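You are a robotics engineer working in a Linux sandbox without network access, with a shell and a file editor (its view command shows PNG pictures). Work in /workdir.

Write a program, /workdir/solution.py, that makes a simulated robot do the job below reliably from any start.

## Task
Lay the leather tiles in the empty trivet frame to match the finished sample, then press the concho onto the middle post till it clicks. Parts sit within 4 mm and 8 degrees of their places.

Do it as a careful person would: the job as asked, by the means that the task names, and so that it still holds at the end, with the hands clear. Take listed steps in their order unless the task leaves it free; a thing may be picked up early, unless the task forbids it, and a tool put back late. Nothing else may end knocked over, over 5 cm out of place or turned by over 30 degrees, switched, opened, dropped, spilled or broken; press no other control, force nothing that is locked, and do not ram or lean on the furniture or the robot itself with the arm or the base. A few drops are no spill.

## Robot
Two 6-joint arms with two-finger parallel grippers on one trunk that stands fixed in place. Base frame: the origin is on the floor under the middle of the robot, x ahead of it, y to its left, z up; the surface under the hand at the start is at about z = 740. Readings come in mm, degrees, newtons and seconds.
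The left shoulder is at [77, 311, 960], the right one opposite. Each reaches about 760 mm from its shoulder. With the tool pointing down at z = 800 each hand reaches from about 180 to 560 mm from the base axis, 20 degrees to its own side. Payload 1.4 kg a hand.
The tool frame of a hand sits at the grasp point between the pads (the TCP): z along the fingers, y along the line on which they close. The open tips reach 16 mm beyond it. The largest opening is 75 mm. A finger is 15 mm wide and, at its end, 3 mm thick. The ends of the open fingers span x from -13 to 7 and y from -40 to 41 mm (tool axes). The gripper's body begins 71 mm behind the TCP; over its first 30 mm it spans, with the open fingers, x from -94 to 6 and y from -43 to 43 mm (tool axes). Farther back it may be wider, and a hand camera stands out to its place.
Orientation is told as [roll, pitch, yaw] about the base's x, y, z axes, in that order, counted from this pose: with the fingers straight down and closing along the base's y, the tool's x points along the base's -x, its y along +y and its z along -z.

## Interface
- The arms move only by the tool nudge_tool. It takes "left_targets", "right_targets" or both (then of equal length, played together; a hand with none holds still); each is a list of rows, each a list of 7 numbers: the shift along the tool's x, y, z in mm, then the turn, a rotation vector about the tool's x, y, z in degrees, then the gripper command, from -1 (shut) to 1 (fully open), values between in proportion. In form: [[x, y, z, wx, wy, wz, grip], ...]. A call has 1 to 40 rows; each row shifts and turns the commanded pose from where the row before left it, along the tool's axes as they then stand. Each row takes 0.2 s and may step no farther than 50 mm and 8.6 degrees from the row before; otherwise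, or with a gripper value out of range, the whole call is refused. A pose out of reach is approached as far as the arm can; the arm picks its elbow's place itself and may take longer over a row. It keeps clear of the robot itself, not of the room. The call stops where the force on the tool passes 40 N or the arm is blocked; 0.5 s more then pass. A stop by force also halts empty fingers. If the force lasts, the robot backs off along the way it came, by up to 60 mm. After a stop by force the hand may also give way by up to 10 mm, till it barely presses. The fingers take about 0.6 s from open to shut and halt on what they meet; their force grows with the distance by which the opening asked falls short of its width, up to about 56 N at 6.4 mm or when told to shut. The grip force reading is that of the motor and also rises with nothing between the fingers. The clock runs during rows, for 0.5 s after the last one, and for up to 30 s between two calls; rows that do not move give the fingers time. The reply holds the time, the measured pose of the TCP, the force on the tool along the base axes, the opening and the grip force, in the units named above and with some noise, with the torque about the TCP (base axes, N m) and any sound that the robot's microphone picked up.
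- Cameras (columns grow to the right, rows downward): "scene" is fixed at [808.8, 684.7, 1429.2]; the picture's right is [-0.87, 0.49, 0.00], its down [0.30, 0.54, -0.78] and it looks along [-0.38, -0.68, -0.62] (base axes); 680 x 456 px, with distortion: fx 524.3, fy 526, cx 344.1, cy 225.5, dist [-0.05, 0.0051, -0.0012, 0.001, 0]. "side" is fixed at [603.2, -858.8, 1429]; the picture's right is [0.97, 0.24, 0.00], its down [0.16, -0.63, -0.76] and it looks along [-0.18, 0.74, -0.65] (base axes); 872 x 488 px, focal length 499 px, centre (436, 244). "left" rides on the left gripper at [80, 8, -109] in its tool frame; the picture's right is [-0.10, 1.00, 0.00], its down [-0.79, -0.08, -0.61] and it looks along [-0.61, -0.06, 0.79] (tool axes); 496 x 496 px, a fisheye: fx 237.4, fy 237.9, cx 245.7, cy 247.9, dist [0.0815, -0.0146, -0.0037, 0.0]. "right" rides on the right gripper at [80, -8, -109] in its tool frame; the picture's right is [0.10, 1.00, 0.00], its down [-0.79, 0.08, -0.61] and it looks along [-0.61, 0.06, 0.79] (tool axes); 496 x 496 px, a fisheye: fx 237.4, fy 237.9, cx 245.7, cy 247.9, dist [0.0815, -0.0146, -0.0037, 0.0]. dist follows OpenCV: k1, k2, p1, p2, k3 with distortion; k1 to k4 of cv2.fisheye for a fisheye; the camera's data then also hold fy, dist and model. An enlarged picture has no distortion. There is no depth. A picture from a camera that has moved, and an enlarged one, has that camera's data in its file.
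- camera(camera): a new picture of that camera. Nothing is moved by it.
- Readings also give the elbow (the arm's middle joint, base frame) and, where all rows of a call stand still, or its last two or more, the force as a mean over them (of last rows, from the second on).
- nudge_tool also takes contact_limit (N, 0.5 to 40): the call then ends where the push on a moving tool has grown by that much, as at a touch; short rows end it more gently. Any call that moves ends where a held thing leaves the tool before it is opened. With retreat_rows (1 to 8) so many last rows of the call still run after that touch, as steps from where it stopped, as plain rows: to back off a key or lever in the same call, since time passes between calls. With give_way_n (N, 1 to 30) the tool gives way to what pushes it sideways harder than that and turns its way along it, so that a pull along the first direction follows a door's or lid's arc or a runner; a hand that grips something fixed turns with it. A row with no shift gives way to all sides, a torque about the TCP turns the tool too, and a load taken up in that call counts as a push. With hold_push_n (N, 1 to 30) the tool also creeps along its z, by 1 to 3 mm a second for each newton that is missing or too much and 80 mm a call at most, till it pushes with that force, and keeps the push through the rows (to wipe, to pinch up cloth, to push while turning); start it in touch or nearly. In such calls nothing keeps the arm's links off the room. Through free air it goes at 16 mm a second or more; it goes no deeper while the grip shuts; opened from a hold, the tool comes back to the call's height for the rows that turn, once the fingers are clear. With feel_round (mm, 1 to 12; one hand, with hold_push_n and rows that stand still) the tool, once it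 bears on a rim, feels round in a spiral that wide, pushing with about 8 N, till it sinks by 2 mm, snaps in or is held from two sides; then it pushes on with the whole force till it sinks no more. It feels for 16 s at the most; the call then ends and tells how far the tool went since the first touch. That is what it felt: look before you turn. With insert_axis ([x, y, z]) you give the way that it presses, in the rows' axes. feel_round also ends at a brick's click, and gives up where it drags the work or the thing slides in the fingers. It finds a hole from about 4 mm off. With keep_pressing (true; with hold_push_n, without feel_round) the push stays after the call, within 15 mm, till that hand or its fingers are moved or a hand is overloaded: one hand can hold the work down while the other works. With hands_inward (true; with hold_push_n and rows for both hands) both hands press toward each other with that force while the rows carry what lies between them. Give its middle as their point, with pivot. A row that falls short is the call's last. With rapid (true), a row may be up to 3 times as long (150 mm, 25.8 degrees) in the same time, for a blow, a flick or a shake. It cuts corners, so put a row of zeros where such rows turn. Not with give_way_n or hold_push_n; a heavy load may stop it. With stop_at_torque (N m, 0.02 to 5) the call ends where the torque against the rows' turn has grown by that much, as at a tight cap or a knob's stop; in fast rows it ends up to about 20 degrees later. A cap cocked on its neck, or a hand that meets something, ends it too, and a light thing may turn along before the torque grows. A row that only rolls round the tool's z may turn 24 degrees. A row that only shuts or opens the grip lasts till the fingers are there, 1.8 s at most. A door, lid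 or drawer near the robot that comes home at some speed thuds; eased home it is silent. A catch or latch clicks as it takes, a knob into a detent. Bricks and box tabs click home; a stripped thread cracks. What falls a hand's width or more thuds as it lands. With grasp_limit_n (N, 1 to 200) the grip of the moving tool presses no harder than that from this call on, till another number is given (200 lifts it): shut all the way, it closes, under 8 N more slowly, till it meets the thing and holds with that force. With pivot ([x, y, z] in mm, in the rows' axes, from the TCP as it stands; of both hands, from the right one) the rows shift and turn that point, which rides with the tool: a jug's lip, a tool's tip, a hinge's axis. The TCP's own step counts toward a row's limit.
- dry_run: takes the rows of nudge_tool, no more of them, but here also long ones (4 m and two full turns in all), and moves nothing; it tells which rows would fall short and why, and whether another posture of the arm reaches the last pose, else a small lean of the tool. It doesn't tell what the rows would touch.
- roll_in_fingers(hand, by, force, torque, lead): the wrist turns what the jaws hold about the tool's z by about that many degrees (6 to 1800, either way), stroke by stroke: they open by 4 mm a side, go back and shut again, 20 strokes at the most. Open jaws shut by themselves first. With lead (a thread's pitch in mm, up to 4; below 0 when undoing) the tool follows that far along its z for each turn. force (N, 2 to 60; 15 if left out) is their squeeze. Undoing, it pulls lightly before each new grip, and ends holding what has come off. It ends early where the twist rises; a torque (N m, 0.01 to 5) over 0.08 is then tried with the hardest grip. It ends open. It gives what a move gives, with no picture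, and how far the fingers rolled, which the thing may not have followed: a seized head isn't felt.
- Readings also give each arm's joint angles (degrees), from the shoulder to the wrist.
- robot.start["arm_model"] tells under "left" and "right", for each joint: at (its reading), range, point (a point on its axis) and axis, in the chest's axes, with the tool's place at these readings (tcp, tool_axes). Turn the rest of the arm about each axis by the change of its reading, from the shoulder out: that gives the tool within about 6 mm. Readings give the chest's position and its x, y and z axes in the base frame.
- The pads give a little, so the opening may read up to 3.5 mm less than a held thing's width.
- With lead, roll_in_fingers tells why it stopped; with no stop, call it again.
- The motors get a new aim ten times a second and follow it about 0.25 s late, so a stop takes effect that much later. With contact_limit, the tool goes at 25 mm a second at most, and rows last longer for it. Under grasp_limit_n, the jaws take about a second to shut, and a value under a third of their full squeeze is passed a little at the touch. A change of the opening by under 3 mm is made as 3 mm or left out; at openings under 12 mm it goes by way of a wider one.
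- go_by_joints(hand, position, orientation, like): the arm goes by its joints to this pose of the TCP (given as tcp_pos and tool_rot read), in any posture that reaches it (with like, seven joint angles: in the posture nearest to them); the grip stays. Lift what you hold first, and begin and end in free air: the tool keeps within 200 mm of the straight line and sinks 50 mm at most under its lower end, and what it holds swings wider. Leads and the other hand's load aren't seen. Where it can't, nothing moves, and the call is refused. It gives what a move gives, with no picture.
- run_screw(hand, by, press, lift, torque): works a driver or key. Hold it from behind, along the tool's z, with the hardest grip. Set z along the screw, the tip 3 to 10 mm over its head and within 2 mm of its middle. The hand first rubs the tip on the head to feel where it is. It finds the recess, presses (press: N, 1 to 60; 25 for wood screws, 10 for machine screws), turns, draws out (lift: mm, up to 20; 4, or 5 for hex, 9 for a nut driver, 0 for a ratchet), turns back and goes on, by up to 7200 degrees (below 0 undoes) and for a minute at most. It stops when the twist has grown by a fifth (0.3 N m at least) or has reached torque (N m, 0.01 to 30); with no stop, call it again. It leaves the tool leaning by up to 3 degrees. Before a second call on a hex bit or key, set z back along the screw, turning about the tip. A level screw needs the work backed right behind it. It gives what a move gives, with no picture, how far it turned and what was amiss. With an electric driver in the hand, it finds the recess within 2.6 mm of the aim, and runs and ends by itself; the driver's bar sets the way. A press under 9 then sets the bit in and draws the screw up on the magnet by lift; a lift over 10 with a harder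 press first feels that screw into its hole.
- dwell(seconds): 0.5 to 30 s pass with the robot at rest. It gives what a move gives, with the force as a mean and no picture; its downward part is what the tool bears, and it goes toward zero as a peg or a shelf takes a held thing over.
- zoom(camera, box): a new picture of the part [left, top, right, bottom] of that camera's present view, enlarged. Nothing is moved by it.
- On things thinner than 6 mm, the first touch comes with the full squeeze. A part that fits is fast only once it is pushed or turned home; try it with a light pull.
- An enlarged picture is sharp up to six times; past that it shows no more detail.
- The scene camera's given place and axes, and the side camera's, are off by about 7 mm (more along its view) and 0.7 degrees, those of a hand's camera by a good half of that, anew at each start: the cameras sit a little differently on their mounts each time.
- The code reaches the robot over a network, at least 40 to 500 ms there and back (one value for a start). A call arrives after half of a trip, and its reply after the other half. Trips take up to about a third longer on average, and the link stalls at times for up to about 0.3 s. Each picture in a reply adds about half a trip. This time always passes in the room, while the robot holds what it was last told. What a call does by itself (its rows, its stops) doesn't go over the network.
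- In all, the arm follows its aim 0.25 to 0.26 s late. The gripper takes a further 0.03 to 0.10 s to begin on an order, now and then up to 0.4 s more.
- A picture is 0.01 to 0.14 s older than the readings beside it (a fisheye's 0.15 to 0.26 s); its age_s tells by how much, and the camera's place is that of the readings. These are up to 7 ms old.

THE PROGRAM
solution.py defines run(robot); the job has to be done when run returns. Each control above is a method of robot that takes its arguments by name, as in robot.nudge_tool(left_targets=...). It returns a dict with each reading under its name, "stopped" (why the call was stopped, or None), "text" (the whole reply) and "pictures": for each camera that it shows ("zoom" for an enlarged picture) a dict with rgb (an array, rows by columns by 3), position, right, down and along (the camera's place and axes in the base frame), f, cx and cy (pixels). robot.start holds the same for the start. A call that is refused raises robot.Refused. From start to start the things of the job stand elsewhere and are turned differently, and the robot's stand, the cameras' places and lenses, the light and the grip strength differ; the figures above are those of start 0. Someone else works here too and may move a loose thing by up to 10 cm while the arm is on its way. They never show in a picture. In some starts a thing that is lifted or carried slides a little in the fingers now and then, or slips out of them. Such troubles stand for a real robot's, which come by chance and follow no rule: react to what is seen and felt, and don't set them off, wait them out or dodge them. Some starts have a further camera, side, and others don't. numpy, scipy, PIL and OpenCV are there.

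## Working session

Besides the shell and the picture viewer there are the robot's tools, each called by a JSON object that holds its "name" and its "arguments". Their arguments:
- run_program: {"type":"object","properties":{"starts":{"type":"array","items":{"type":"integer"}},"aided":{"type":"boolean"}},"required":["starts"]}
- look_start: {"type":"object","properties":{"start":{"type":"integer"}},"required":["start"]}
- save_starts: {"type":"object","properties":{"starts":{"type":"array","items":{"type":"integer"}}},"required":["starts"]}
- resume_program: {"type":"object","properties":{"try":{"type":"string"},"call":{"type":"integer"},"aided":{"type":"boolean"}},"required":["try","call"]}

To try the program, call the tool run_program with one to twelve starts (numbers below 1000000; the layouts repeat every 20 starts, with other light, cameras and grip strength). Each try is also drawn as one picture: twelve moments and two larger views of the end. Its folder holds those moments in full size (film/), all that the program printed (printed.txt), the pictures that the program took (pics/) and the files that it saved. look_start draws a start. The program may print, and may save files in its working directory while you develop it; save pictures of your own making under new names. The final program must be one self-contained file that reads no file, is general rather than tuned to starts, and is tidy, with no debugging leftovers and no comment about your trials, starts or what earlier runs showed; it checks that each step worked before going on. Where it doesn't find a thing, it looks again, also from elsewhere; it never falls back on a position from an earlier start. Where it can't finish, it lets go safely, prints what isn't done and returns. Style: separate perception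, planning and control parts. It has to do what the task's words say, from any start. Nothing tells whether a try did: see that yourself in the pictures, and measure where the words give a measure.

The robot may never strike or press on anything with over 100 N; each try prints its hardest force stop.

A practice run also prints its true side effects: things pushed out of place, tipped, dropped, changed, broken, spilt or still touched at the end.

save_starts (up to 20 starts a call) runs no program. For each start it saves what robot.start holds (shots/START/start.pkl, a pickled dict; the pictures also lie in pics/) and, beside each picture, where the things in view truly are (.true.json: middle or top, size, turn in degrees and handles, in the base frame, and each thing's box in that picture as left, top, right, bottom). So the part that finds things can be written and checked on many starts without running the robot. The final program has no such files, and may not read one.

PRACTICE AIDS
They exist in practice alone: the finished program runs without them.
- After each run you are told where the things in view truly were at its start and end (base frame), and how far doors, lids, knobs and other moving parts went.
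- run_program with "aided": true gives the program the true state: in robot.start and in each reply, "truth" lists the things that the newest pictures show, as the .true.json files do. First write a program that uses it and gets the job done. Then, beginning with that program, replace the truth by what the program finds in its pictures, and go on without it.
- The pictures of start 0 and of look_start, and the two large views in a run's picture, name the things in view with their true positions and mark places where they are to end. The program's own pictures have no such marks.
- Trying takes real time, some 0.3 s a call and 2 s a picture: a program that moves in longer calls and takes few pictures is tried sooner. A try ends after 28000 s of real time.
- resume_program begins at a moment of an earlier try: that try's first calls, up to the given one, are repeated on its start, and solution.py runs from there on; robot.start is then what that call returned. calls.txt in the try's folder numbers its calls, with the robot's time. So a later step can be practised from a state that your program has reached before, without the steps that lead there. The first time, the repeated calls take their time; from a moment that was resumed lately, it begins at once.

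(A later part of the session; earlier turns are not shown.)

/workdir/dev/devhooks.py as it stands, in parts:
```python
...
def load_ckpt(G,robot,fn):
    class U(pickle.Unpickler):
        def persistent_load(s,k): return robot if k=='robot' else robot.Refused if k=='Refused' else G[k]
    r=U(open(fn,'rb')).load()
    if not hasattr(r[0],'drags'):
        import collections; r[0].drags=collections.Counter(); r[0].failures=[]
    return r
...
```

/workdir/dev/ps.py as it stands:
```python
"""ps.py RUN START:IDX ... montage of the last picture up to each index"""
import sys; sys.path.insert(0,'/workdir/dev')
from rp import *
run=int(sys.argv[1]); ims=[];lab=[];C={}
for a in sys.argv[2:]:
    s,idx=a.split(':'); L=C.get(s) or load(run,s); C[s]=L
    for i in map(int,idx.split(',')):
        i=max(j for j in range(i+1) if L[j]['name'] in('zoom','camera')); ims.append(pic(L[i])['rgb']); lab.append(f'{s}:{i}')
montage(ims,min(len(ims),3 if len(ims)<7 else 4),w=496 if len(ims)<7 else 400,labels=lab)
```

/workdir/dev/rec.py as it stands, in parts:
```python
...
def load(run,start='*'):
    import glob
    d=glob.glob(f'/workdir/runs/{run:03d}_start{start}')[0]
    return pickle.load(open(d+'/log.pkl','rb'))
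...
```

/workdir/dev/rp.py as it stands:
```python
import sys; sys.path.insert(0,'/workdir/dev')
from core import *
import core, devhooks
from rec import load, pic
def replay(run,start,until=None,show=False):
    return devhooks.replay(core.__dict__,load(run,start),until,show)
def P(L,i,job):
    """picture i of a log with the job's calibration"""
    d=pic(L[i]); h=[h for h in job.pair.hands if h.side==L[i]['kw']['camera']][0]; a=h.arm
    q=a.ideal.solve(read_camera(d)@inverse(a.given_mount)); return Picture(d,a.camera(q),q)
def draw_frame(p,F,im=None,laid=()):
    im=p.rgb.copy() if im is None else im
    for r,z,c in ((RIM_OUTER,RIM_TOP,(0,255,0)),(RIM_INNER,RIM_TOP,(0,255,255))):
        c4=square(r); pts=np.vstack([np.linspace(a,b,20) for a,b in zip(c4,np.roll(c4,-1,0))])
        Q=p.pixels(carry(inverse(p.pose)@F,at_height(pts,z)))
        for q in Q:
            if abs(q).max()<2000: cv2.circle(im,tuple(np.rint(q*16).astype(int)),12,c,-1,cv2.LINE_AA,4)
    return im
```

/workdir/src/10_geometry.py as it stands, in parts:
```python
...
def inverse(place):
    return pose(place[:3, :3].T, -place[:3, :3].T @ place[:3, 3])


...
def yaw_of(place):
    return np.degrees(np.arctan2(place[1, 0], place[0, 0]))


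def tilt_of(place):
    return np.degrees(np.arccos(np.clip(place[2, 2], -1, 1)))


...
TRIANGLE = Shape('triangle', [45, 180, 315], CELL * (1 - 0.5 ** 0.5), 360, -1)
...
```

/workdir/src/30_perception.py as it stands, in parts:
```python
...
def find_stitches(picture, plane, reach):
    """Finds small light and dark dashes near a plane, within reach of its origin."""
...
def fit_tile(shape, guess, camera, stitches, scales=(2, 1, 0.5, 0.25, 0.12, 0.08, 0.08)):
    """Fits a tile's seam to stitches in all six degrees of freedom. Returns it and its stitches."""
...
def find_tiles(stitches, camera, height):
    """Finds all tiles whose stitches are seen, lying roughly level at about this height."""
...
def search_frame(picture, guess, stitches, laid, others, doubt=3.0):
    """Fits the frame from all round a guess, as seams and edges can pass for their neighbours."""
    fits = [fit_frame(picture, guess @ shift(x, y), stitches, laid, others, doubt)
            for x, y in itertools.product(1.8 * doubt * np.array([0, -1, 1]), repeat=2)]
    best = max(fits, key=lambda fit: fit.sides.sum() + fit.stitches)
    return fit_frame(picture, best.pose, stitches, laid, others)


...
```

{"name": "run_program", "arguments": {"starts": [148,149,150,151,152,173,174,155,156,157,158,159], "aided": true}}

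```text
start 148: the program ran to its end; ended at 1070 s after 620 calls; force stops 0; side effects: none; picture: runs/042_start148/film.png
truly, at the start (base frame, mm): leather diamond tile middle [378.0, 201.0, 754.0], turned -24.0 degrees; leather diamond tile middle [374.0, -103.0, 754.0], turned -75.0 degrees; leather diamond tile middle [592.0, -314.0, 754.0], turned 87.0 degrees; leather diamond tile middle [424.0, 312.0, 754.0], turned 95.0 degrees; leather diamond tile middle [338.0, 429.0, 754.0], turned 149.0 degrees; leather diamond tile middle [282.0, -25.0, 754.0], turned -84.0 degrees; leather diamond tile middle [477.0, 210.0, 754.0], turned -147.0 degrees; leather diamond tile middle [265.0, -255.0, 754.0], turned -84.0 degrees; leather triangle tile middle [481.0, 406.0, 754.0], turned -2.0 degrees; leather triangle tile middle [580.0, 195.0, 754.0], turned 3.0 degrees; leather triangle tile middle [499.0, -116.0, 754.0], turned -30.0 degrees; leather triangle tile middle [493.0, -336.0, 754.0], turned -51.0 degrees; leather square tile middle [572.0, 337.0, 754.0], turned -136.0 degrees; leather square tile middle [265.0, 230.0, 754.0], turned -46.0 degrees; leather square tile middle [265.0, -140.0, 754.0], turned -45.0 degrees; leather square tile middle [431.0, -216.0, 754.0], turned -32.0 degrees
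truly, at the end (base frame, mm): leather diamond tile middle [409.0, 84.0, 762.0], turned -67.0 degrees; leather diamond tile middle [409.0, 7.0, 762.0], turned 67.0 degrees; leather diamond tile middle [442.0, 7.0, 762.0], turned 113.0 degrees; leather diamond tile middle [441.0, 83.0, 762.0], turned 67.0 degrees; leather diamond tile middle [387.0, 30.0, 762.0], turned -157.0 degrees; leather diamond tile middle [463.0, 30.0, 762.0], turned -22.0 degrees; leather diamond tile middle [463.0, 60.0, 762.0], turned -158.0 degrees; leather diamond tile middle [388.0, 61.0, 762.0], turned 158.0 degrees; leather triangle tile middle [425.0, 106.0, 762.0], turned 90.0 degrees; leather triangle tile middle [364.0, 46.0, 762.0], turned -180.0 degrees; leather triangle tile middle [487.0, 44.0, 762.0], turned 1.0 degrees; leather triangle tile middle [425.0, -15.0, 762.0], turned -90.0 degrees; leather square tile middle [480.0, 98.0, 762.0], turned -135.0 degrees; leather square tile middle [371.0, 99.0, 762.0], turned -45.0 degrees; leather square tile middle [371.0, -8.0, 762.0], turned -45.0 degrees; leather square tile middle [480.0, -9.0, 762.0], turned 45.0 degrees
Done.
calls 621 real 1111 s

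start 149: the program ran to its end; ended at 940 s after 608 calls; force stops 0; side effects: none; picture: runs/042_start149/film.png
truly, at the start (base frame, mm): leather diamond tile middle [288.0, 213.0, 754.0], turned -97.0 degrees; leather diamond tile middle [350.0, -190.0, 754.0], turned -82.0 degrees; leather diamond tile middle [476.0, -367.0, 754.0], turned -49.0 degrees; leather diamond tile middle [502.0, 260.0, 754.0], turned 102.0 degrees; leather diamond tile middle [469.0, 391.0, 754.0], turned -27.0 degrees; leather diamond tile middle [520.0, -190.0, 754.0], turned -83.0 degrees; leather diamond tile middle [614.0, 167.0, 754.0], turned 177.0 degrees; leather diamond tile middle [265.0, -305.0, 754.0], turned -84.0 degrees; leather triangle tile middle [395.0, 300.0, 754.0], turned -88.0 degrees; leather triangle tile middle [502.0, 129.0, 754.0], turned 77.0 degrees; leather triangle tile middle [361.0, -401.0, 754.0], turned 126.0 degrees; leather triangle tile middle [405.0, -184.0, 754.0], turned -8.0 degrees; leather square tile middle [588.0, 335.0, 754.0], turned -175.0 degrees; leather square tile middle [358.0, 378.0, 754.0], turned -42.0 degrees; leather square tile middle [265.0, -190.0, 754.0], turned -45.0 degrees; leather square tile middle [363.0, -302.0, 754.0], turned 84.0 degrees
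truly, at the end (base frame, mm): leather diamond tile middle [387.0, -21.0, 762.0], turned 23.0 degrees; leather diamond tile middle [463.0, -20.0, 762.0], turned -22.0 degrees; leather diamond tile middle [440.0, -44.0, 762.0], turned -67.0 degrees; leather diamond tile middle [441.0, 34.0, 762.0], turned 67.0 degrees; leather diamond tile middle [409.0, 33.0, 762.0], turned -67.0 degrees; leather diamond tile middle [409.0, -42.0, 762.0], turned 67.0 degrees; leather diamond tile middle [463.0, 12.0, 762.0], turned -158.0 degrees; leather diamond tile middle [388.0, 10.0, 762.0], turned 158.0 degrees; leather triangle tile middle [364.0, -5.0, 762.0], turned -180.0 degrees; leather triangle tile middle [486.0, -4.0, 762.0], turned 0.0 degrees; leather triangle tile middle [425.0, 55.0, 762.0], turned 90.0 degrees; leather triangle tile middle [425.0, -67.0, 762.0], turned -90.0 degrees; leather square tile middle [480.0, 50.0, 762.0], turned 135.0 degrees; leather square tile middle [371.0, 49.0, 762.0], turned 135.0 degrees; leather square tile middle [480.0, -58.0, 762.0], turned -45.0 degrees; leather square tile middle [371.0, -59.0, 762.0], turned -134.0 degrees
Not done: a triangle is not in its place
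calls 609 real 1055 s

start 150: the program ran to its end; ended at 1254 s after 657 calls; force stops 0; side effects: none; picture: runs/042_start150/film.png
truly, at the start (base frame, mm): leather diamond tile middle [502.0, 201.0, 754.0], turned -136.0 degrees; leather diamond tile middle [300.0, -290.0, 754.0], turned -82.0 degrees; leather diamond tile middle [385.0, -405.0, 754.0], turned -84.0 degrees; leather diamond tile middle [392.0, 175.0, 754.0], turned -100.0 degrees; leather diamond tile middle [309.0, 168.0, 754.0], turned 169.0 degrees; leather diamond tile middle [470.0, -290.0, 754.0], turned -83.0 degrees; leather diamond tile middle [434.0, 18.0, 754.0], turned -176.0 degrees; leather diamond tile middle [380.0, -307.0, 754.0], turned 154.0 degrees; leather triangle tile middle [347.0, 53.0, 754.0], turned -73.0 degrees; leather triangle tile middle [557.0, 38.0, 754.0], turned 75.0 degrees; leather triangle tile middle [536.0, -463.0, 754.0], turned 140.0 degrees; leather triangle tile middle [465.0, -405.0, 754.0], turned -4.0 degrees; leather square tile middle [553.0, 113.0, 754.0], turned 77.0 degrees; leather square tile middle [303.0, 270.0, 754.0], turned 178.0 degrees; leather square tile middle [215.0, -290.0, 754.0], turned -45.0 degrees; leather square tile middle [307.0, -459.0, 754.0], turned 20.0 degrees
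truly, at the end (base frame, mm): leather diamond tile middle [359.0, -66.0, 762.0], turned 113.0 degrees; leather diamond tile middle [358.0, -143.0, 762.0], turned 68.0 degrees; leather diamond tile middle [391.0, -143.0, 762.0], turned -68.0 degrees; leather diamond tile middle [392.0, -65.0, 762.0], turned -113.0 degrees; leather diamond tile middle [337.0, -120.0, 762.0], turned -157.0 degrees; leather diamond tile middle [413.0, -121.0, 762.0], turned 157.0 degrees; leather diamond tile middle [414.0, -89.0, 762.0], turned -158.0 degrees; leather diamond tile middle [336.0, -89.0, 762.0], turned 157.0 degrees; leather triangle tile middle [375.0, -166.0, 762.0], turned -90.0 degrees; leather triangle tile middle [374.0, -43.0, 762.0], turned 90.0 degrees; leather triangle tile middle [437.0, -106.0, 762.0], turned 0.0 degrees; leather triangle tile middle [313.0, -106.0, 762.0], turned 180.0 degrees; leather square tile middle [429.0, -52.0, 762.0], turned 135.0 degrees; leather square tile middle [321.0, -51.0, 762.0], turned -135.0 degrees; leather square tile middle [320.0, -159.0, 762.0], turned 44.0 degrees; leather square tile middle [429.0, -158.0, 762.0], turned -135.0 degrees
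Done.
calls 658 real 1148 s

start 151: the program ran to its end; ended at 2303 s after 982 calls; force stops 0; side effects: none; picture: runs/042_start151/film.png
truly, at the start (base frame, mm): leather diamond tile middle [548.0, 156.0, 754.0], turned -76.0 degrees; leather diamond tile middle [446.0, -282.0, 754.0], turned -127.0 degrees; leather diamond tile middle [368.0, -223.0, 754.0], turned 111.0 degrees; leather diamond tile middle [381.0, 331.0, 754.0], turned -72.0 degrees; leather diamond tile middle [283.0, 394.0, 754.0], turned 39.0 degrees; leather diamond tile middle [460.0, -173.0, 754.0], turned 178.0 degrees; leather diamond tile middle [559.0, 300.0, 754.0], turned 88.0 degrees; leather diamond tile middle [281.0, -309.0, 754.0], turned 130.0 degrees; leather triangle tile middle [468.0, 370.0, 754.0], turned 129.0 degrees; leather triangle tile middle [470.0, 178.0, 754.0], turned 78.0 degrees; leather triangle tile middle [472.0, -389.0, 754.0], turned -109.0 degrees; leather triangle tile middle [561.0, -346.0, 754.0], turned 168.0 degrees; leather square tile middle [474.0, 265.0, 754.0], turned -29.0 degrees; leather square tile middle [258.0, 146.0, 754.0], turned -76.0 degrees; leather square tile middle [215.0, -190.0, 754.0], turned -45.0 degrees; leather square tile middle [354.0, -397.0, 754.0], turned 1.0 degrees
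truly, at the end (base frame, mm): leather diamond tile middle [359.0, 33.0, 762.0], turned -67.0 degrees; leather diamond tile middle [414.0, -22.0, 762.0], turned 159.0 degrees; leather diamond tile middle [337.0, -22.0, 762.0], turned 23.0 degrees; leather diamond tile middle [391.0, 33.0, 762.0], turned 67.0 degrees; leather diamond tile middle [345.0, 313.0, 764.0], turned 55.0 degrees; leather diamond tile middle [338.0, 11.0, 762.0], turned 158.0 degrees; leather diamond tile middle [414.0, 11.0, 762.0], turned 23.0 degrees; leather diamond tile middle [360.0, -44.0, 762.0], turned -113.0 degrees; leather triangle tile middle [468.0, 370.0, 754.0], turned 129.0 degrees; leather triangle tile middle [470.0, 178.0, 754.0], turned 78.0 degrees; leather triangle tile middle [472.0, -389.0, 754.0], turned -109.0 degrees; leather triangle tile middle [561.0, -346.0, 754.0], turned 168.0 degrees; leather square tile middle [474.0, 265.0, 754.0], turned -29.0 degrees; leather square tile middle [258.0, 146.0, 754.0], turned -76.0 degrees; leather square tile middle [215.0, -190.0, 754.0], turned -45.0 degrees; leather square tile middle [354.0, -397.0, 754.0], turned 1.0 degrees
Not done: a diamond is not in its place; a square is not in its place; a square is not in its place; a square is not in its place; a square is not in its place; a triangle is not in its place; a triangle is not in its place; a triangle is not in its place; a triangle is not in its place; the concho is not pressed on
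calls 983 real 1738 s

start 152: the program ran to its end; ended at 1221 s after 718 calls; force stops 0; side effects: none; picture: runs/042_start152/film.png
truly, at the start (base frame, mm): leather diamond tile middle [278.0, 441.0, 754.0], turned 92.0 degrees; leather diamond tile middle [300.0, -140.0, 754.0], turned -82.0 degrees; leather diamond tile middle [319.0, -247.0, 754.0], turned 48.0 degrees; leather diamond tile middle [323.0, 341.0, 754.0], turned 77.0 degrees; leather diamond tile middle [357.0, 242.0, 754.0], turned 79.0 degrees; leather diamond tile middle [450.0, -139.0, 754.0], turned -45.0 degrees; leather diamond tile middle [460.0, 195.0, 754.0], turned -84.0 degrees; leather diamond tile middle [215.0, -255.0, 754.0], turned -84.0 degrees; leather triangle tile middle [561.0, 346.0, 754.0], turned -84.0 degrees; leather triangle tile middle [539.0, 260.0, 754.0], turned -59.0 degrees; leather triangle tile middle [444.0, -243.0, 754.0], turned 105.0 degrees; leather triangle tile middle [439.0, -329.0, 754.0], turned -168.0 degrees; leather square tile middle [398.0, 333.0, 754.0], turned 174.0 degrees; leather square tile middle [285.0, 224.0, 754.0], turned 170.0 degrees; leather square tile middle [215.0, -140.0, 754.0], turned -45.0 degrees; leather square tile middle [313.0, -352.0, 754.0], turned -49.0 degrees
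truly, at the end (base frame, mm): leather diamond tile middle [358.0, 83.0, 762.0], turned -67.0 degrees; leather diamond tile middle [336.0, 60.0, 762.0], turned -22.0 degrees; leather diamond tile middle [391.0, 6.0, 762.0], turned 113.0 degrees; leather diamond tile middle [390.0, 81.0, 762.0], turned 67.0 degrees; leather diamond tile middle [336.0, 29.0, 762.0], turned 23.0 degrees; leather diamond tile middle [412.0, 29.0, 762.0], turned -22.0 degrees; leather diamond tile middle [413.0, 60.0, 762.0], turned 23.0 degrees; leather diamond tile middle [359.0, 7.0, 762.0], turned -112.0 degrees; leather triangle tile middle [313.0, 45.0, 762.0], turned 180.0 degrees; leather triangle tile middle [374.0, -17.0, 762.0], turned -89.0 degrees; leather triangle tile middle [375.0, 104.0, 762.0], turned 90.0 degrees; leather triangle tile middle [435.0, 45.0, 762.0], turned 0.0 degrees; leather square tile middle [320.0, 97.0, 762.0], turned 135.0 degrees; leather square tile middle [429.0, 98.0, 762.0], turned 135.0 degrees; leather square tile middle [321.0, -9.0, 762.0], turned -46.0 degrees; leather square tile middle [429.0, -9.0, 762.0], turned 135.0 degrees
Done.
calls 719 real 1207 s

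start 173: the program ran to its end; ended at 1134 s after 613 calls; force stops 0; side effects: none; picture: runs/042_start173/film.png
truly, at the start (base frame, mm): leather diamond tile middle [300.0, 180.0, 754.0], turned -87.0 degrees; leather diamond tile middle [300.0, -190.0, 754.0], turned -82.0 degrees; leather diamond tile middle [450.0, -395.0, 754.0], turned -126.0 degrees; leather diamond tile middle [402.0, 350.0, 754.0], turned 36.0 degrees; leather diamond tile middle [233.0, 324.0, 754.0], turned -93.0 degrees; leather diamond tile middle [470.0, -190.0, 754.0], turned -83.0 degrees; leather diamond tile middle [520.0, 153.0, 754.0], turned -14.0 degrees; leather diamond tile middle [215.0, -305.0, 754.0], turned -84.0 degrees; leather triangle tile middle [313.0, 288.0, 754.0], turned 142.0 degrees; leather triangle tile middle [390.0, 143.0, 754.0], turned 109.0 degrees; leather triangle tile middle [393.0, -253.0, 754.0], turned -80.0 degrees; leather triangle tile middle [298.0, -398.0, 754.0], turned -177.0 degrees; leather square tile middle [510.0, 282.0, 754.0], turned 53.0 degrees; leather square tile middle [215.0, 180.0, 754.0], turned -46.0 degrees; leather square tile middle [215.0, -190.0, 754.0], turned -45.0 degrees; leather square tile middle [300.0, -305.0, 754.0], turned -44.0 degrees
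truly, at the end (base frame, mm): leather diamond tile middle [337.0, -22.0, 762.0], turned -158.0 degrees; leather diamond tile middle [339.0, 11.0, 762.0], turned -23.0 degrees; leather diamond tile middle [391.0, -44.0, 762.0], turned -68.0 degrees; leather diamond tile middle [393.0, 34.0, 762.0], turned 67.0 degrees; leather diamond tile middle [413.0, 11.0, 762.0], turned -158.0 degrees; leather diamond tile middle [414.0, -21.0, 762.0], turned 158.0 degrees; leather diamond tile middle [360.0, 33.0, 762.0], turned -67.0 degrees; leather diamond tile middle [359.0, -44.0, 762.0], turned 67.0 degrees; leather triangle tile middle [374.0, 57.0, 762.0], turned 90.0 degrees; leather triangle tile middle [435.0, -5.0, 762.0], turned 0.0 degrees; leather triangle tile middle [375.0, -67.0, 762.0], turned -90.0 degrees; leather triangle tile middle [314.0, -6.0, 762.0], turned 180.0 degrees; leather square tile middle [431.0, 49.0, 762.0], turned 45.0 degrees; leather square tile middle [321.0, 49.0, 762.0], turned -45.0 degrees; leather square tile middle [321.0, -60.0, 762.0], turned 45.0 degrees; leather square tile middle [430.0, -59.0, 762.0], turned 135.0 degrees
Done.
calls 614 real 1116 s

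start 174: the program ran to its end; ended at 1057 s after 633 calls; force stops 0; side effects: none; picture: runs/042_start174/film.png
truly, at the start (base frame, mm): leather diamond tile middle [266.0, 482.0, 754.0], turned 171.0 degrees; leather diamond tile middle [300.0, -90.0, 754.0], turned -82.0 degrees; leather diamond tile middle [249.0, -302.0, 754.0], turned -97.0 degrees; leather diamond tile middle [385.0, 395.0, 754.0], turned -95.0 degrees; leather diamond tile middle [378.0, 295.0, 754.0], turned -26.0 degrees; leather diamond tile middle [535.0, -255.0, 754.0], turned 48.0 degrees; leather diamond tile middle [277.0, 377.0, 754.0], turned -148.0 degrees; leather diamond tile middle [215.0, -205.0, 754.0], turned -84.0 degrees; leather triangle tile middle [478.0, 424.0, 754.0], turned -27.0 degrees; leather triangle tile middle [398.0, 218.0, 754.0], turned -86.0 degrees; leather triangle tile middle [456.0, -110.0, 754.0], turned -8.0 degrees; leather triangle tile middle [338.0, -296.0, 754.0], turned -15.0 degrees; leather square tile middle [547.0, 378.0, 754.0], turned -1.0 degrees; leather square tile middle [262.0, 250.0, 754.0], turned -37.0 degrees; leather square tile middle [215.0, -90.0, 754.0], turned -45.0 degrees; leather square tile middle [365.0, -197.0, 754.0], turned 111.0 degrees
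truly, at the end (base frame, mm): leather diamond tile middle [337.0, 79.0, 762.0], turned -157.0 degrees; leather diamond tile middle [391.0, 133.0, 762.0], turned 68.0 degrees; leather diamond tile middle [391.0, 56.0, 762.0], turned -67.0 degrees; leather diamond tile middle [413.0, 79.0, 762.0], turned 158.0 degrees; leather diamond tile middle [359.0, 133.0, 762.0], turned -67.0 degrees; leather diamond tile middle [359.0, 56.0, 762.0], turned 68.0 degrees; leather diamond tile middle [413.0, 110.0, 762.0], turned -157.0 degrees; leather diamond tile middle [337.0, 111.0, 762.0], turned 157.0 degrees; leather triangle tile middle [314.0, 95.0, 762.0], turned -180.0 degrees; leather triangle tile middle [375.0, 33.0, 762.0], turned -91.0 degrees; leather triangle tile middle [375.0, 155.0, 762.0], turned 90.0 degrees; leather triangle tile middle [437.0, 95.0, 762.0], turned 0.0 degrees; leather square tile middle [430.0, 40.0, 762.0], turned 45.0 degrees; leather square tile middle [429.0, 149.0, 762.0], turned -45.0 degrees; leather square tile middle [321.0, 148.0, 762.0], turned -135.0 degrees; leather square tile middle [321.0, 40.0, 762.0], turned 135.0 degrees
Done.
calls 634 real 1110 s

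start 155: the program ran to its end; ended at 877 s after 605 calls; force stops 0; side effects: none; picture: runs/042_start155/film.png
truly, at the start (base frame, mm): leather diamond tile middle [314.0, 197.0, 754.0], turned 44.0 degrees; leather diamond tile middle [296.0, -40.0, 754.0], turned 89.0 degrees; leather diamond tile middle [356.0, -354.0, 754.0], turned -61.0 degrees; leather diamond tile middle [431.0, 448.0, 754.0], turned -142.0 degrees; leather diamond tile middle [265.0, 345.0, 754.0], turned -94.0 degrees; leather diamond tile middle [508.0, -264.0, 754.0], turned 36.0 degrees; leather diamond tile middle [611.0, 205.0, 754.0], turned 166.0 degrees; leather diamond tile middle [357.0, -133.0, 754.0], turned -80.0 degrees; leather triangle tile middle [503.0, 338.0, 754.0], turned -22.0 degrees; leather triangle tile middle [395.0, 222.0, 754.0], turned 161.0 degrees; leather triangle tile middle [429.0, -120.0, 754.0], turned -98.0 degrees; leather triangle tile middle [526.0, -354.0, 754.0], turned 166.0 degrees; leather square tile middle [532.0, 434.0, 754.0], turned -152.0 degrees; leather square tile middle [416.0, 342.0, 754.0], turned -80.0 degrees; leather square tile middle [265.0, -140.0, 754.0], turned -45.0 degrees; leather square tile middle [350.0, -255.0, 754.0], turned -44.0 degrees
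truly, at the end (base frame, mm): leather diamond tile middle [409.0, 84.0, 762.0], turned -68.0 degrees; leather diamond tile middle [440.0, 84.0, 762.0], turned -113.0 degrees; leather diamond tile middle [441.0, 7.0, 762.0], turned 112.0 degrees; leather diamond tile middle [463.0, 29.0, 762.0], turned 158.0 degrees; leather diamond tile middle [388.0, 30.0, 762.0], turned 22.0 degrees; leather diamond tile middle [410.0, 8.0, 762.0], turned 67.0 degrees; leather diamond tile middle [462.0, 61.0, 762.0], turned -158.0 degrees; leather diamond tile middle [388.0, 61.0, 762.0], turned 157.0 degrees; leather triangle tile middle [484.0, 46.0, 762.0], turned 0.0 degrees; leather triangle tile middle [424.0, 106.0, 762.0], turned 90.0 degrees; leather triangle tile middle [424.0, -17.0, 762.0], turned -90.0 degrees; leather triangle tile middle [364.0, 45.0, 762.0], turned -180.0 degrees; leather square tile middle [479.0, 99.0, 762.0], turned 45.0 degrees; leather square tile middle [370.0, 100.0, 762.0], turned -135.0 degrees; leather square tile middle [480.0, -9.0, 762.0], turned -135.0 degrees; leather square tile middle [372.0, -9.0, 762.0], turned 45.0 degrees
Done.
calls 606 real 1016 s

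start 156: the program ran to its end; ended at 1302 s after 702 calls; force stops 0; side effects: none; picture: runs/042_start156/film.png
truly, at the start (base frame, mm): leather diamond tile middle [519.0, 336.0, 754.0], turned -29.0 degrees; leather diamond tile middle [350.0, -240.0, 754.0], turned -82.0 degrees; leather diamond tile middle [427.0, -221.0, 754.0], turned -175.0 degrees; leather diamond tile middle [315.0, 343.0, 754.0], turned 2.0 degrees; leather diamond tile middle [342.0, 187.0, 754.0], turned -90.0 degrees; leather diamond tile middle [520.0, -240.0, 754.0], turned -83.0 degrees; leather diamond tile middle [605.0, 117.0, 754.0], turned -122.0 degrees; leather diamond tile middle [265.0, -355.0, 754.0], turned -84.0 degrees; leather triangle tile middle [438.0, 344.0, 754.0], turned -3.0 degrees; leather triangle tile middle [476.0, 146.0, 754.0], turned -66.0 degrees; leather triangle tile middle [469.0, -445.0, 754.0], turned 133.0 degrees; leather triangle tile middle [518.0, -340.0, 754.0], turned 143.0 degrees; leather square tile middle [437.0, 227.0, 754.0], turned -94.0 degrees; leather square tile middle [316.0, 86.0, 754.0], turned 173.0 degrees; leather square tile middle [265.0, -240.0, 754.0], turned -45.0 degrees; leather square tile middle [349.0, -381.0, 754.0], turned -110.0 degrees
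truly, at the end (base frame, mm): leather diamond tile middle [410.0, -17.0, 762.0], turned -68.0 degrees; leather diamond tile middle [388.0, -39.0, 762.0], turned 157.0 degrees; leather diamond tile middle [441.0, -93.0, 762.0], turned -67.0 degrees; leather diamond tile middle [440.0, -17.0, 762.0], turned -113.0 degrees; leather diamond tile middle [387.0, -71.0, 762.0], turned 22.0 degrees; leather diamond tile middle [462.0, -70.0, 762.0], turned 158.0 degrees; leather diamond tile middle [464.0, -39.0, 762.0], turned -157.0 degrees; leather diamond tile middle [409.0, -92.0, 762.0], turned -113.0 degrees; leather triangle tile middle [424.0, 7.0, 762.0], turned 90.0 degrees; leather triangle tile middle [426.0, -116.0, 762.0], turned -90.0 degrees; leather triangle tile middle [486.0, -55.0, 762.0], turned 0.0 degrees; leather triangle tile middle [363.0, -55.0, 762.0], turned 179.0 degrees; leather square tile middle [370.0, -2.0, 762.0], turned -135.0 degrees; leather square tile middle [479.0, -1.0, 762.0], turned -135.0 degrees; leather square tile middle [480.0, -109.0, 762.0], turned -45.0 degrees; leather square tile middle [370.0, -109.0, 762.0], turned 45.0 degrees
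Done.
calls 703 real 1186 s

start 157: the program ran to its end; ended at 1074 s after 606 calls; force stops 0; side effects: none; picture: runs/042_start157/film.png
truly, at the start (base frame, mm): leather diamond tile middle [312.0, 284.0, 754.0], turned -20.0 degrees; leather diamond tile middle [526.0, -280.0, 754.0], turned 179.0 degrees; leather diamond tile middle [385.0, -255.0, 754.0], turned -84.0 degrees; leather diamond tile middle [347.0, 418.0, 754.0], turned -125.0 degrees; leather diamond tile middle [229.0, 347.0, 754.0], turned 94.0 degrees; leather diamond tile middle [470.0, -140.0, 754.0], turned -83.0 degrees; leather diamond tile middle [409.0, 229.0, 754.0], turned 140.0 degrees; leather diamond tile middle [254.0, -266.0, 754.0], turned -173.0 degrees; leather triangle tile middle [453.0, 381.0, 754.0], turned -122.0 degrees; leather triangle tile middle [556.0, 388.0, 754.0], turned -97.0 degrees; leather triangle tile middle [406.0, -143.0, 754.0], turned -147.0 degrees; leather triangle tile middle [419.0, -344.0, 754.0], turned 52.0 degrees; leather square tile middle [547.0, 229.0, 754.0], turned 8.0 degrees; leather square tile middle [215.0, 230.0, 754.0], turned -46.0 degrees; leather square tile middle [215.0, -140.0, 754.0], turned -45.0 degrees; leather square tile middle [331.0, -351.0, 754.0], turned -114.0 degrees
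truly, at the end (base frame, mm): leather diamond tile middle [360.0, 84.0, 762.0], turned -67.0 degrees; leather diamond tile middle [413.0, 30.0, 762.0], turned -23.0 degrees; leather diamond tile middle [391.0, 7.0, 762.0], turned 113.0 degrees; leather diamond tile middle [391.0, 83.0, 762.0], turned -113.0 degrees; leather diamond tile middle [337.0, 30.0, 762.0], turned -157.0 degrees; leather diamond tile middle [360.0, 8.0, 762.0], turned 68.0 degrees; leather diamond tile middle [415.0, 61.0, 762.0], turned -158.0 degrees; leather diamond tile middle [338.0, 62.0, 762.0], turned 158.0 degrees; leather triangle tile middle [314.0, 46.0, 762.0], turned -179.0 degrees; leather triangle tile middle [376.0, -16.0, 762.0], turned -89.0 degrees; leather triangle tile middle [438.0, 46.0, 762.0], turned 0.0 degrees; leather triangle tile middle [377.0, 108.0, 762.0], turned 90.0 degrees; leather square tile middle [322.0, -9.0, 762.0], turned -45.0 degrees; leather square tile middle [430.0, 99.0, 762.0], turned -135.0 degrees; leather square tile middle [321.0, 100.0, 762.0], turned -135.0 degrees; leather square tile middle [430.0, -10.0, 762.0], turned -45.0 degrees
Done.
calls 607 real 1095 s

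start 158: the program ran to its end; ended at 914 s after 606 calls; force stops 0; side effects: none; picture: runs/042_start158/film.png
truly, at the start (base frame, mm): leather diamond tile middle [373.0, 147.0, 754.0], turned 54.0 degrees; leather diamond tile middle [323.0, -403.0, 754.0], turned 146.0 degrees; leather diamond tile middle [575.0, -385.0, 754.0], turned 48.0 degrees; leather diamond tile middle [597.0, 259.0, 754.0], turned -95.0 degrees; leather diamond tile middle [294.0, 330.0, 754.0], turned -74.0 degrees; leather diamond tile middle [455.0, -136.0, 754.0], turned 0.0 degrees; leather diamond tile middle [563.0, 161.0, 754.0], turned -40.0 degrees; leather diamond tile middle [265.0, -305.0, 754.0], turned -84.0 degrees; leather triangle tile middle [369.0, 344.0, 754.0], turned -95.0 degrees; leather triangle tile middle [427.0, 231.0, 754.0], turned -15.0 degrees; leather triangle tile middle [473.0, -387.0, 754.0], turned -8.0 degrees; leather triangle tile middle [386.0, -320.0, 754.0], turned 146.0 degrees; leather square tile middle [451.0, 379.0, 754.0], turned -21.0 degrees; leather square tile middle [265.0, 180.0, 754.0], turned -46.0 degrees; leather square tile middle [331.0, -198.0, 754.0], turned -73.0 degrees; leather square tile middle [427.0, -229.0, 754.0], turned 24.0 degrees
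truly, at the end (base frame, mm): leather diamond tile middle [387.0, -21.0, 762.0], turned -157.0 degrees; leather diamond tile middle [409.0, -44.0, 762.0], turned -113.0 degrees; leather diamond tile middle [440.0, -43.0, 762.0], turned 112.0 degrees; leather diamond tile middle [441.0, 33.0, 762.0], turned 67.0 degrees; leather diamond tile middle [464.0, 10.0, 762.0], turned -158.0 degrees; leather diamond tile middle [388.0, 10.0, 762.0], turned -22.0 degrees; leather diamond tile middle [409.0, 33.0, 762.0], turned -68.0 degrees; leather diamond tile middle [464.0, -21.0, 762.0], turned -23.0 degrees; leather triangle tile middle [425.0, -67.0, 762.0], turned -91.0 degrees; leather triangle tile middle [425.0, 55.0, 762.0], turned 90.0 degrees; leather triangle tile middle [487.0, -4.0, 762.0], turned 0.0 degrees; leather triangle tile middle [364.0, -7.0, 762.0], turned -180.0 degrees; leather square tile middle [371.0, 48.0, 762.0], turned -135.0 degrees; leather square tile middle [478.0, 48.0, 762.0], turned -45.0 degrees; leather square tile middle [371.0, -59.0, 762.0], turned 45.0 degrees; leather square tile middle [479.0, -59.0, 762.0], turned 45.0 degrees
Done.
calls 607 real 1054 s

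start 159: the program ran to its end; ended at 1185 s after 641 calls; force stops 0; side effects: none; picture: runs/042_start159/film.png
truly, at the start (base frame, mm): leather diamond tile middle [308.0, 340.0, 754.0], turned 69.0 degrees; leather diamond tile middle [323.0, -343.0, 754.0], turned -86.0 degrees; leather diamond tile middle [566.0, -397.0, 754.0], turned -154.0 degrees; leather diamond tile middle [510.0, 113.0, 754.0], turned 45.0 degrees; leather diamond tile middle [433.0, 329.0, 754.0], turned 168.0 degrees; leather diamond tile middle [520.0, -240.0, 754.0], turned -83.0 degrees; leather diamond tile middle [602.0, 109.0, 754.0], turned -86.0 degrees; leather diamond tile middle [265.0, -355.0, 754.0], turned -84.0 degrees; leather triangle tile middle [350.0, 162.0, 754.0], turned 89.0 degrees; leather triangle tile middle [616.0, 241.0, 754.0], turned -17.0 degrees; leather triangle tile middle [453.0, -234.0, 754.0], turned -34.0 degrees; leather triangle tile middle [357.0, -440.0, 754.0], turned 13.0 degrees; leather square tile middle [546.0, 207.0, 754.0], turned -99.0 degrees; leather square tile middle [265.0, 130.0, 754.0], turned -46.0 degrees; leather square tile middle [265.0, -240.0, 754.0], turned -45.0 degrees; leather square tile middle [440.0, -348.0, 754.0], turned 174.0 degrees
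truly, at the end (base frame, mm): leather diamond tile middle [409.0, -18.0, 762.0], turned -68.0 degrees; leather diamond tile middle [465.0, -70.0, 762.0], turned 157.0 degrees; leather diamond tile middle [464.0, -39.0, 762.0], turned -158.0 degrees; leather diamond tile middle [441.0, -17.0, 762.0], turned -112.0 degrees; leather diamond tile middle [386.0, -71.0, 762.0], turned -158.0 degrees; leather diamond tile middle [408.0, -94.0, 762.0], turned 67.0 degrees; leather diamond tile middle [441.0, -93.0, 762.0], turned -68.0 degrees; leather diamond tile middle [387.0, -40.0, 762.0], turned -23.0 degrees; leather triangle tile middle [486.0, -54.0, 762.0], turned 0.0 degrees; leather triangle tile middle [425.0, 5.0, 762.0], turned 90.0 degrees; leather triangle tile middle [425.0, -117.0, 762.0], turned -90.0 degrees; leather triangle tile middle [364.0, -55.0, 762.0], turned 180.0 degrees; leather square tile middle [479.0, -1.0, 762.0], turned -135.0 degrees; leather square tile middle [371.0, 0.0, 762.0], turned 45.0 degrees; leather square tile middle [371.0, -109.0, 762.0], turned -45.0 degrees; leather square tile middle [479.0, -108.0, 762.0], turned -45.0 degrees
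Done.
calls 642 real 1125 s
```

```bash
cd /workdir; python dev/fin.py 42 | cut -c1-110; for d in runs/042*; do echo "$(basename $d) $(grep -E 'SETBACK|NOTE (str|draw|rolled)' $d/trace.txt | sed -E 's/ SETBACK//; s/stopped in row.*hand\)://; s/; the comm.*//' | head -7 | cut -c1-70 | tr '\n' ';')"; done; tail -4 runs/042_start149/trace.txt | cut -c1-200
```

```text
042_start148 star [1.8 2.1] end 16 ['s1.5', 't1.7'] deg 1.0 z 0.0
042_start149 star [1.8 2.6] end 16 ['d1.7', 't1.7'] deg 1.0 z 0.0
042_start150 star [1.2 2.6] end 16 ['s1.4', 'd1.9'] deg 1.0 z 0.0
042_start152 star [2.6 3.3] end 16 ['d2.6', 't2.7'] deg 1.0 z 0.0
042_start155 star [1.4 1.4] end 16 ['d1.7', 't2.9'] deg 0.5 z 0.0
042_start156 star [1.4 2.4] end 16 ['s1.5', 'd1.7'] deg 1.0 z 0.0
042_start157 star [1.1 1.4] end 16 ['d1.8', 't2.4'] deg 1.0 z 0.0
042_start158 star [1.  1.1] end 16 ['s1.9', 't2.1'] deg 1.0 z 0.0
042_start159 star [2.6 3.9] end 16 ['t1.7', 'd1.8'] deg 0.5 z 0.0
042_start173 star [1.  1.4] end 16 ['d2.2', 'd2.4'] deg 0.5 z 0.0
042_start174 star [1.1 2.7] end 16 ['s1.4', 't1.7'] deg 1.0 z 0.0
042_start148 
042_start149 
042_start150 [560] NOTE draw_out triangle  583.4 20.7 753.4 way 8.5 8.5;[565] the triangle is not where it should be;[565] the triangle has moved;
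042_start151 [102] the left hand stopped:  the held thing left the tool;[188] the tile does not sink into the frame;[210] the left hand stopped:  the held thing left the tool;[251] the diamond is not where it should be;[251] the diamond has moved;[328] the right hand stopped:  the held thing left the tool;
042_start152 [185] the diamond is not where it should be;[185] the diamond has moved;[217] NOTE straighten 0 2.4 -2.4;[249] NOTE straighten 1 3.7 2.8;
042_start155 
042_start156 [97] the concho is not where it was;[268] the right hand stopped:  the held thing left the tool;[575] the right hand stopped:  the held thing left the tool;[620] the left hand stopped:  the held thing left the tool;
042_start157 [521] the triangle is not where it should be;[521] the triangle has moved;
042_start158 
042_start159 [392] NOTE straighten 6 -3.7 -0.2;
042_start173 [478] the left hand stopped:  the held thing left the tool;
042_start174 [352] NOTE straighten 2 1.2 3.5;[403] the square is not where it should be;[403] the square has moved;
[604]   frame 410.5 -5.1 768.5 d 0.5 -0.0 0.8 -0.0 -0.0 -0.0 [42 47 46 43] 423
[604] PRESS result 0.1 -0.1 0.5 -0.0 -0.0 0.0 q 0.93
[607]   frame 413.1 -3.7 769.5 d 2.6 1.5 0.9 0.3 -0.1 0.0 [71 71 71 71] 516
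[607] NOTE inspect laid 15 worst 1.7 mm 0.9 deg loose 1 strays [('triangle', '-63.7 -8.7 29.4', 0)]
```

```bash
cd /workdir && grep -E "TAKE|SETBACK|NOTE" runs/042_start151/trace.txt | cut -c1-120 | sed -n 1,16p; python - <<'E'
import sys; sys.path.insert(0,'/workdir/dev')
from rp import *
L=load(42,151)
for i in range(203,216):
    l=L[i]; r=l['r']; t=[x for x in r.get('truth',[]) if 'diamond' in x['name'] and x['centre'][1]>250]
    print(i,l['name'],len(l['kw'].get('left_targets',[])),r.get('left_tcp_pos'),r.get('left_gripper_width'),r.get('heard'),[(x['centre'],x['yaw']) for x in t])
E
python dev/ps.py 42 151:207,214,216,218 149:607
```

```text
[93] TAKE left diamond red 279 395 760 pitch 0 slot 0 cost 3
[102] SETBACK the left hand stopped: stopped in row 13 (left hand): the held thing left the tool; the commanded pose is 
[116] TAKE left diamond red 557 300 760 pitch 10 slot 0 cost 6
[147] TAKE left diamond teal 379 330 760 pitch -38 slot 1 cost 78
[160] NOTE slid -0.3 0.5 0.5 -1.0 -0.2 -5.2
[188] SETBACK the tile does not sink into the frame
[201] NOTE inspect laid 1 worst 0.4 mm 0.2 deg loose 15 strays []
[201] TAKE left diamond teal 281 394 760 pitch 10 slot 1 cost 9
[210] SETBACK the left hand stopped: stopped in row 37 (left hand): the held thing left the tool; the commanded pose is 
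[216] NOTE inspect laid 1 worst 0.5 mm 0.2 deg loose 14 strays []
[218] TAKE left diamond teal 379 140 761 pitch 0 slot 1 cost 7
[247] TAKE left diamond red 346 313 767 pitch 0 slot 2 cost 7
[251] SETBACK the diamond is not where it should be
[251] SETBACK the diamond has moved
[262] TAKE right diamond teal 456 -174 761 pitch 0 slot 3 cost 3
[292] TAKE left diamond red 545 155 761 pitch 10 slot 2 cost 10
203 nudge_tool 25 [283.2, 400.2, 798.3] 45.0 None [([284.0, 393.0, 754.0], -30.0), ([345.0, 313.0, 764.0], 55.0)]
204 zoom 0 None None None [([284.0, 393.0, 754.0], -30.0), ([345.0, 313.0, 764.0], 55.0)]
205 nudge_tool 6 [282.3, 397.0, 782.0] 45.0 None [([284.0, 393.0, 754.0], -30.0), ([345.0, 313.0, 764.0], 55.0)]
206 zoom 0 None None None [([284.0, 393.0, 754.0], -30.0), ([345.0, 313.0, 764.0], 55.0)]
207 nudge_tool 4 [283.7, 397.1, 772.1] 45.0 None [([284.0, 393.0, 754.0], -30.0), ([345.0, 313.0, 764.0], 55.0)]
208 zoom 0 None None None [([284.0, 393.0, 754.0], -30.0), ([345.0, 313.0, 764.0], 55.0)]
209 nudge_tool 6 [283.9, 397.0, 771.7] 29.9 None [([285.0, 394.0, 755.0], -30.0), ([345.0, 313.0, 764.0], 55.0)]
210 nudge_tool 40 [389.8, 113.1, 831.8] 15.1 None [([345.0, 313.0, 764.0], 55.0)]
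211 nudge_tool 3 [389.9, 113.5, 831.9] 0.4 None [([345.0, 313.0, 764.0], 55.0)]
212 nudge_tool 2 [389.9, 113.5, 831.9] 6.5 None [([345.0, 313.0, 764.0], 55.0)]
213 nudge_tool 6 [390.1, 113.6, 854.3] 6.5 None [([345.0, 313.0, 764.0], 55.0)]
214 nudge_tool 17 [375.4, -14.4, 949.1] 6.5 None [([345.0, 313.0, 764.0], 55.0)]
215 nudge_tool 2 [375.4, -14.6, 948.6] 74.9 None [([345.0, 313.0, 764.0], 55.0)]
```

View /workdir/tmp/a.png

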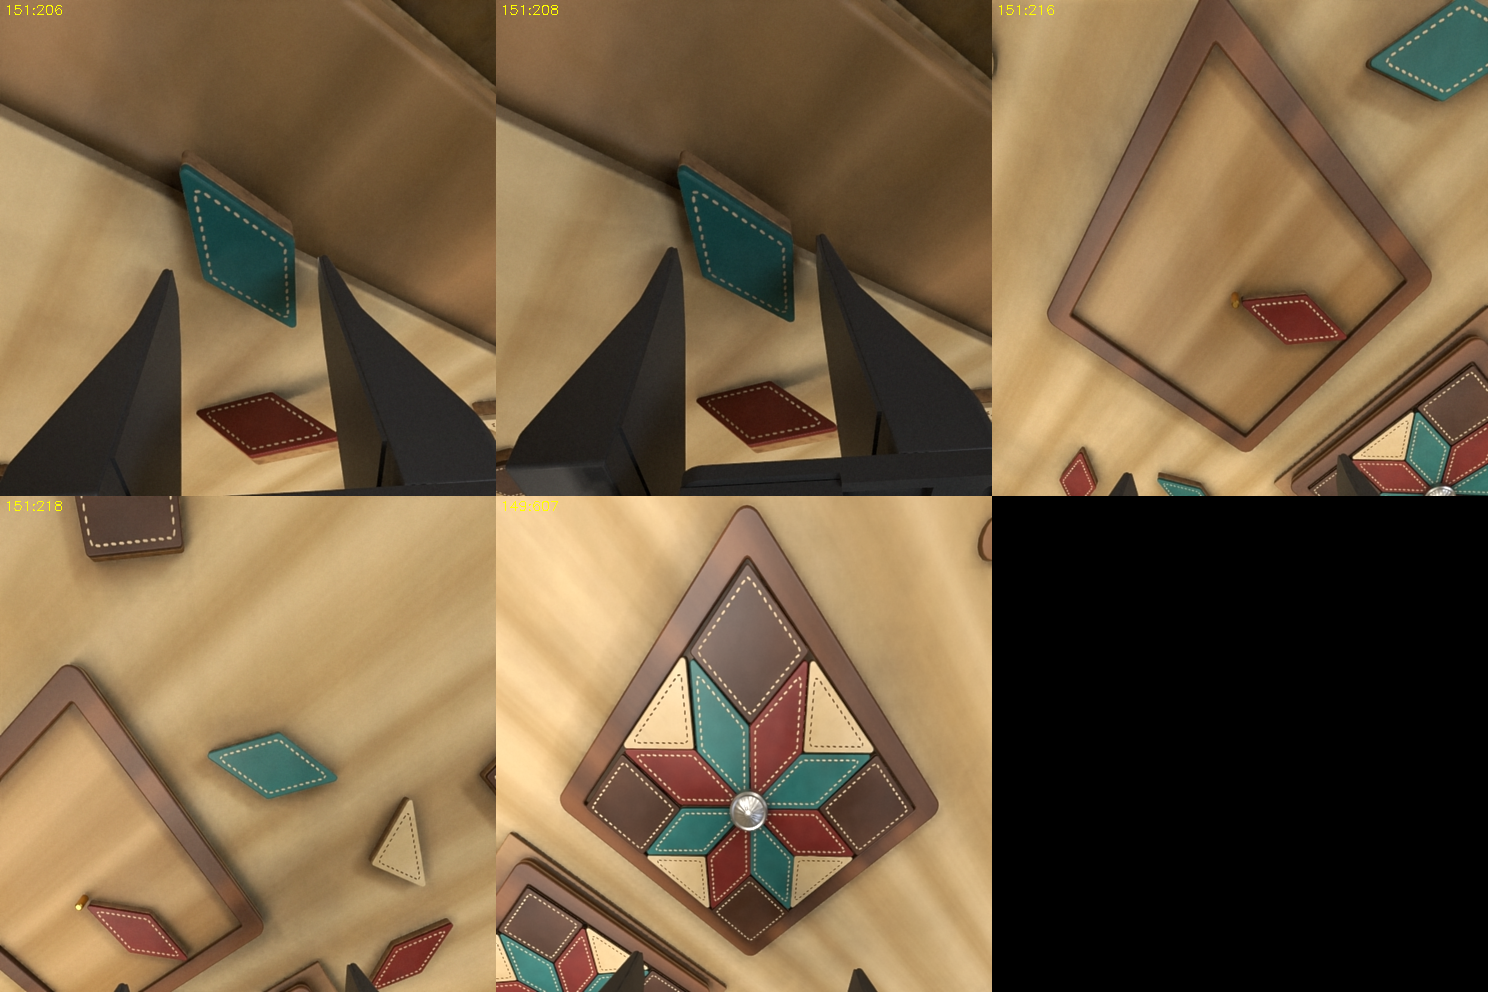

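```bash
cd /workdir && python - <<'E'
import sys,re; sys.path.insert(0,'/workdir/dev')
from rp import *
for d in sorted(glob.glob('runs/042*')+glob.glob('runs/02[23]*')):
    T=open(d+'/trace.txt').read()
    ms=list(re.finditer(r'\[(\d+)\] SETBACK the (\w+) hand stopped: stopped in row (\d+).*left the tool',T))
    if not ms: continue
    L=pickle.load(open(d+'/log.pkl','rb'))
    for m in ms:
        i=int(m[1]); s=m[2]; g=max(j for j in range(i) if L[j]['kw'].get('grasp_limit_n'))
        tk=re.findall(r'TAKE \w+ (\w+).*pitch (-?\d+)',T[:m.start()])[-1]
        p=np.array(L[i]['r'][s+'_tcp_pos']); p0=np.array(L[g]['r'][s+'_tcp_pos'])
        print(d[5:],tk,'call+',i-g,'row',m[3],'of',len(L[i]['kw'][s+'_targets']),'dt %.1f'%(L[i]['r']['clock']-L[g]['r']['clock']),'moved',(p-p0).round(),'at',p.round())
print(L[0]['r']['arm_model']['left']['range'])
E
cat > tmp/k16.py <<'E'
import sys; sys.path.insert(0,'/workdir/dev')
from rp import *
class R: 
    class Refused(Exception): pass
def J(run,s,i):
    fs=sorted((int(re.findall(r'\d+',f)[-1]),f) for f in glob.glob('/workdir/runs/%03d_start%d/ckpt_*'%(run,s)))
    return devhooks.load_ckpt(core.__dict__,R(),[f for n,f in fs if n<=i][-1])[0]
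import re
if __name__=='__main__':
  for run,s,i in ((42,149,607),):
    L=load(run,s); job=J(run,s,i); b=job.bench; p=P(L,i,job); F=b.frame.pose
    st=find_stitches(p,F,135); fit=search_frame(p,F,st,list(b.laid.values()),[],6.0); F=fit.pose
    for t in find_tiles(st,p.pose,F[2,3]):
        if t.shape is TRIANGLE: print('found',(inverse(F)@t.pose)[:3,3].round(1),'%.1f %.2f'%(tilt_of(t.pose),t.quality),round(yaw_of(inverse(F)@t.pose)))
    for sl in b.slots[12:]:
        t=fit_tile(sl.shape,F@sl.pose,p.pose,st)[0]; print('slot',(inverse(F)@t.pose)[:3,3].round(1),'%.1f %.2f'%(tilt_of(t.pose),t.quality))
E
python tmp/k16.py; grep -E "TAKE|SETBACK|NOTE|tile" runs/042_start150/trace.txt | grep -A6 "^\[560\]" | cut -c1-130
```

```text
022_start116 ('diamond', '38') call+ 4 row 4 of 4 dt 8.1 moved [-219. -142.   23.] at [434. -42. 796.]
023_start120 ('square', '0') call+ 1 row 24 of 39 dt 5.6 moved [ 73. 110.  39.] at [ 425. -296.  810.]
023_start123 ('diamond', '0') call+ 1 row 8 of 31 dt 2.4 moved [10. 25. 56.] at [ 308. -204.  826.]
042_start151 ('diamond', '0') call+ 1 row 13 of 25 dt 3.6 moved [ 120. -116.   62.] at [401. 281. 832.]
042_start151 ('diamond', '10') call+ 1 row 37 of 40 dt 8.6 moved [ 106. -284.   60.] at [390. 113. 832.]
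042_start151 ('diamond', '0') call+ 1 row 9 of 18 dt 3.0 moved [-13.  93.  51.] at [ 436. -185.  821.]
042_start156 ('diamond', '0') call+ 1 row 8 of 32 dt 2.9 moved [20. 10. 55.] at [ 284. -345.  826.]
042_start156 ('triangle', '0') call+ 1 row 9 of 20 dt 3.1 moved [-24. 111.  36.] at [ 495. -229.  808.]
042_start156 ('triangle', '20') call+ 1 row 5 of 21 dt 3.0 moved [  4. -13.  38.] at [477. 131. 809.]
042_start173 ('triangle', '0') call+ 1 row 14 of 18 dt 4.2 moved [  69. -183.   41.] at [382. 106. 810.]
[[-148.0, 173.0], [-88.0, 118.0], [0.0, 0.0], [2.0, 175.0], [-88.0, 88.0], [2.0, 178.0], [-118.0, 118.0]]
found [-63.7  -8.7  29.4] 0.3 0.74 0
found [ -0.1 -63.8  -0.2] 0.4 0.93 90
found [ 0.  62.8 -0.7] 0.7 0.93 -90
found [63.3  1.   0.1] 0.4 0.87 180
slot [63.3  1.   0.1] 0.4 0.87
slot [ 0.  62.8 -0.7] 0.7 0.93
slot [-63.6   0.4  -0.1] 0.3 0.90
slot [ -0.1 -63.8  -0.2] 0.4 0.93
[560] NOTE draw_out triangle  583.4 20.7 753.4 way 8.5 8.5
[565] SETBACK the triangle is not where it should be
[565] SETBACK the triangle has moved
[568] TAKE left triangle  576 36 760 pitch 30 slot 13 cost 23
[571]   tile 574.8 35.1 760.6 tilt 0.3 q 0.84 d 1.1 -1.2 0.3 -0.1 0.1 -0.2 tips 0.9 1.4 23.6
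[573]   tile 574.5 35.4 760.4 tilt 0.3 q 0.84 d -0.2 -0.3 -0.2 0.1 -0.1 -0.0 tips 2.6 -0.4 8.2
[575]   tile 574.3 35.7 760.5 tilt 0.2 q 0.84 d -0.2 -0.3 0.1 -0.1 0.1 0.1 tips 2.5 -0.4 -2.8
```

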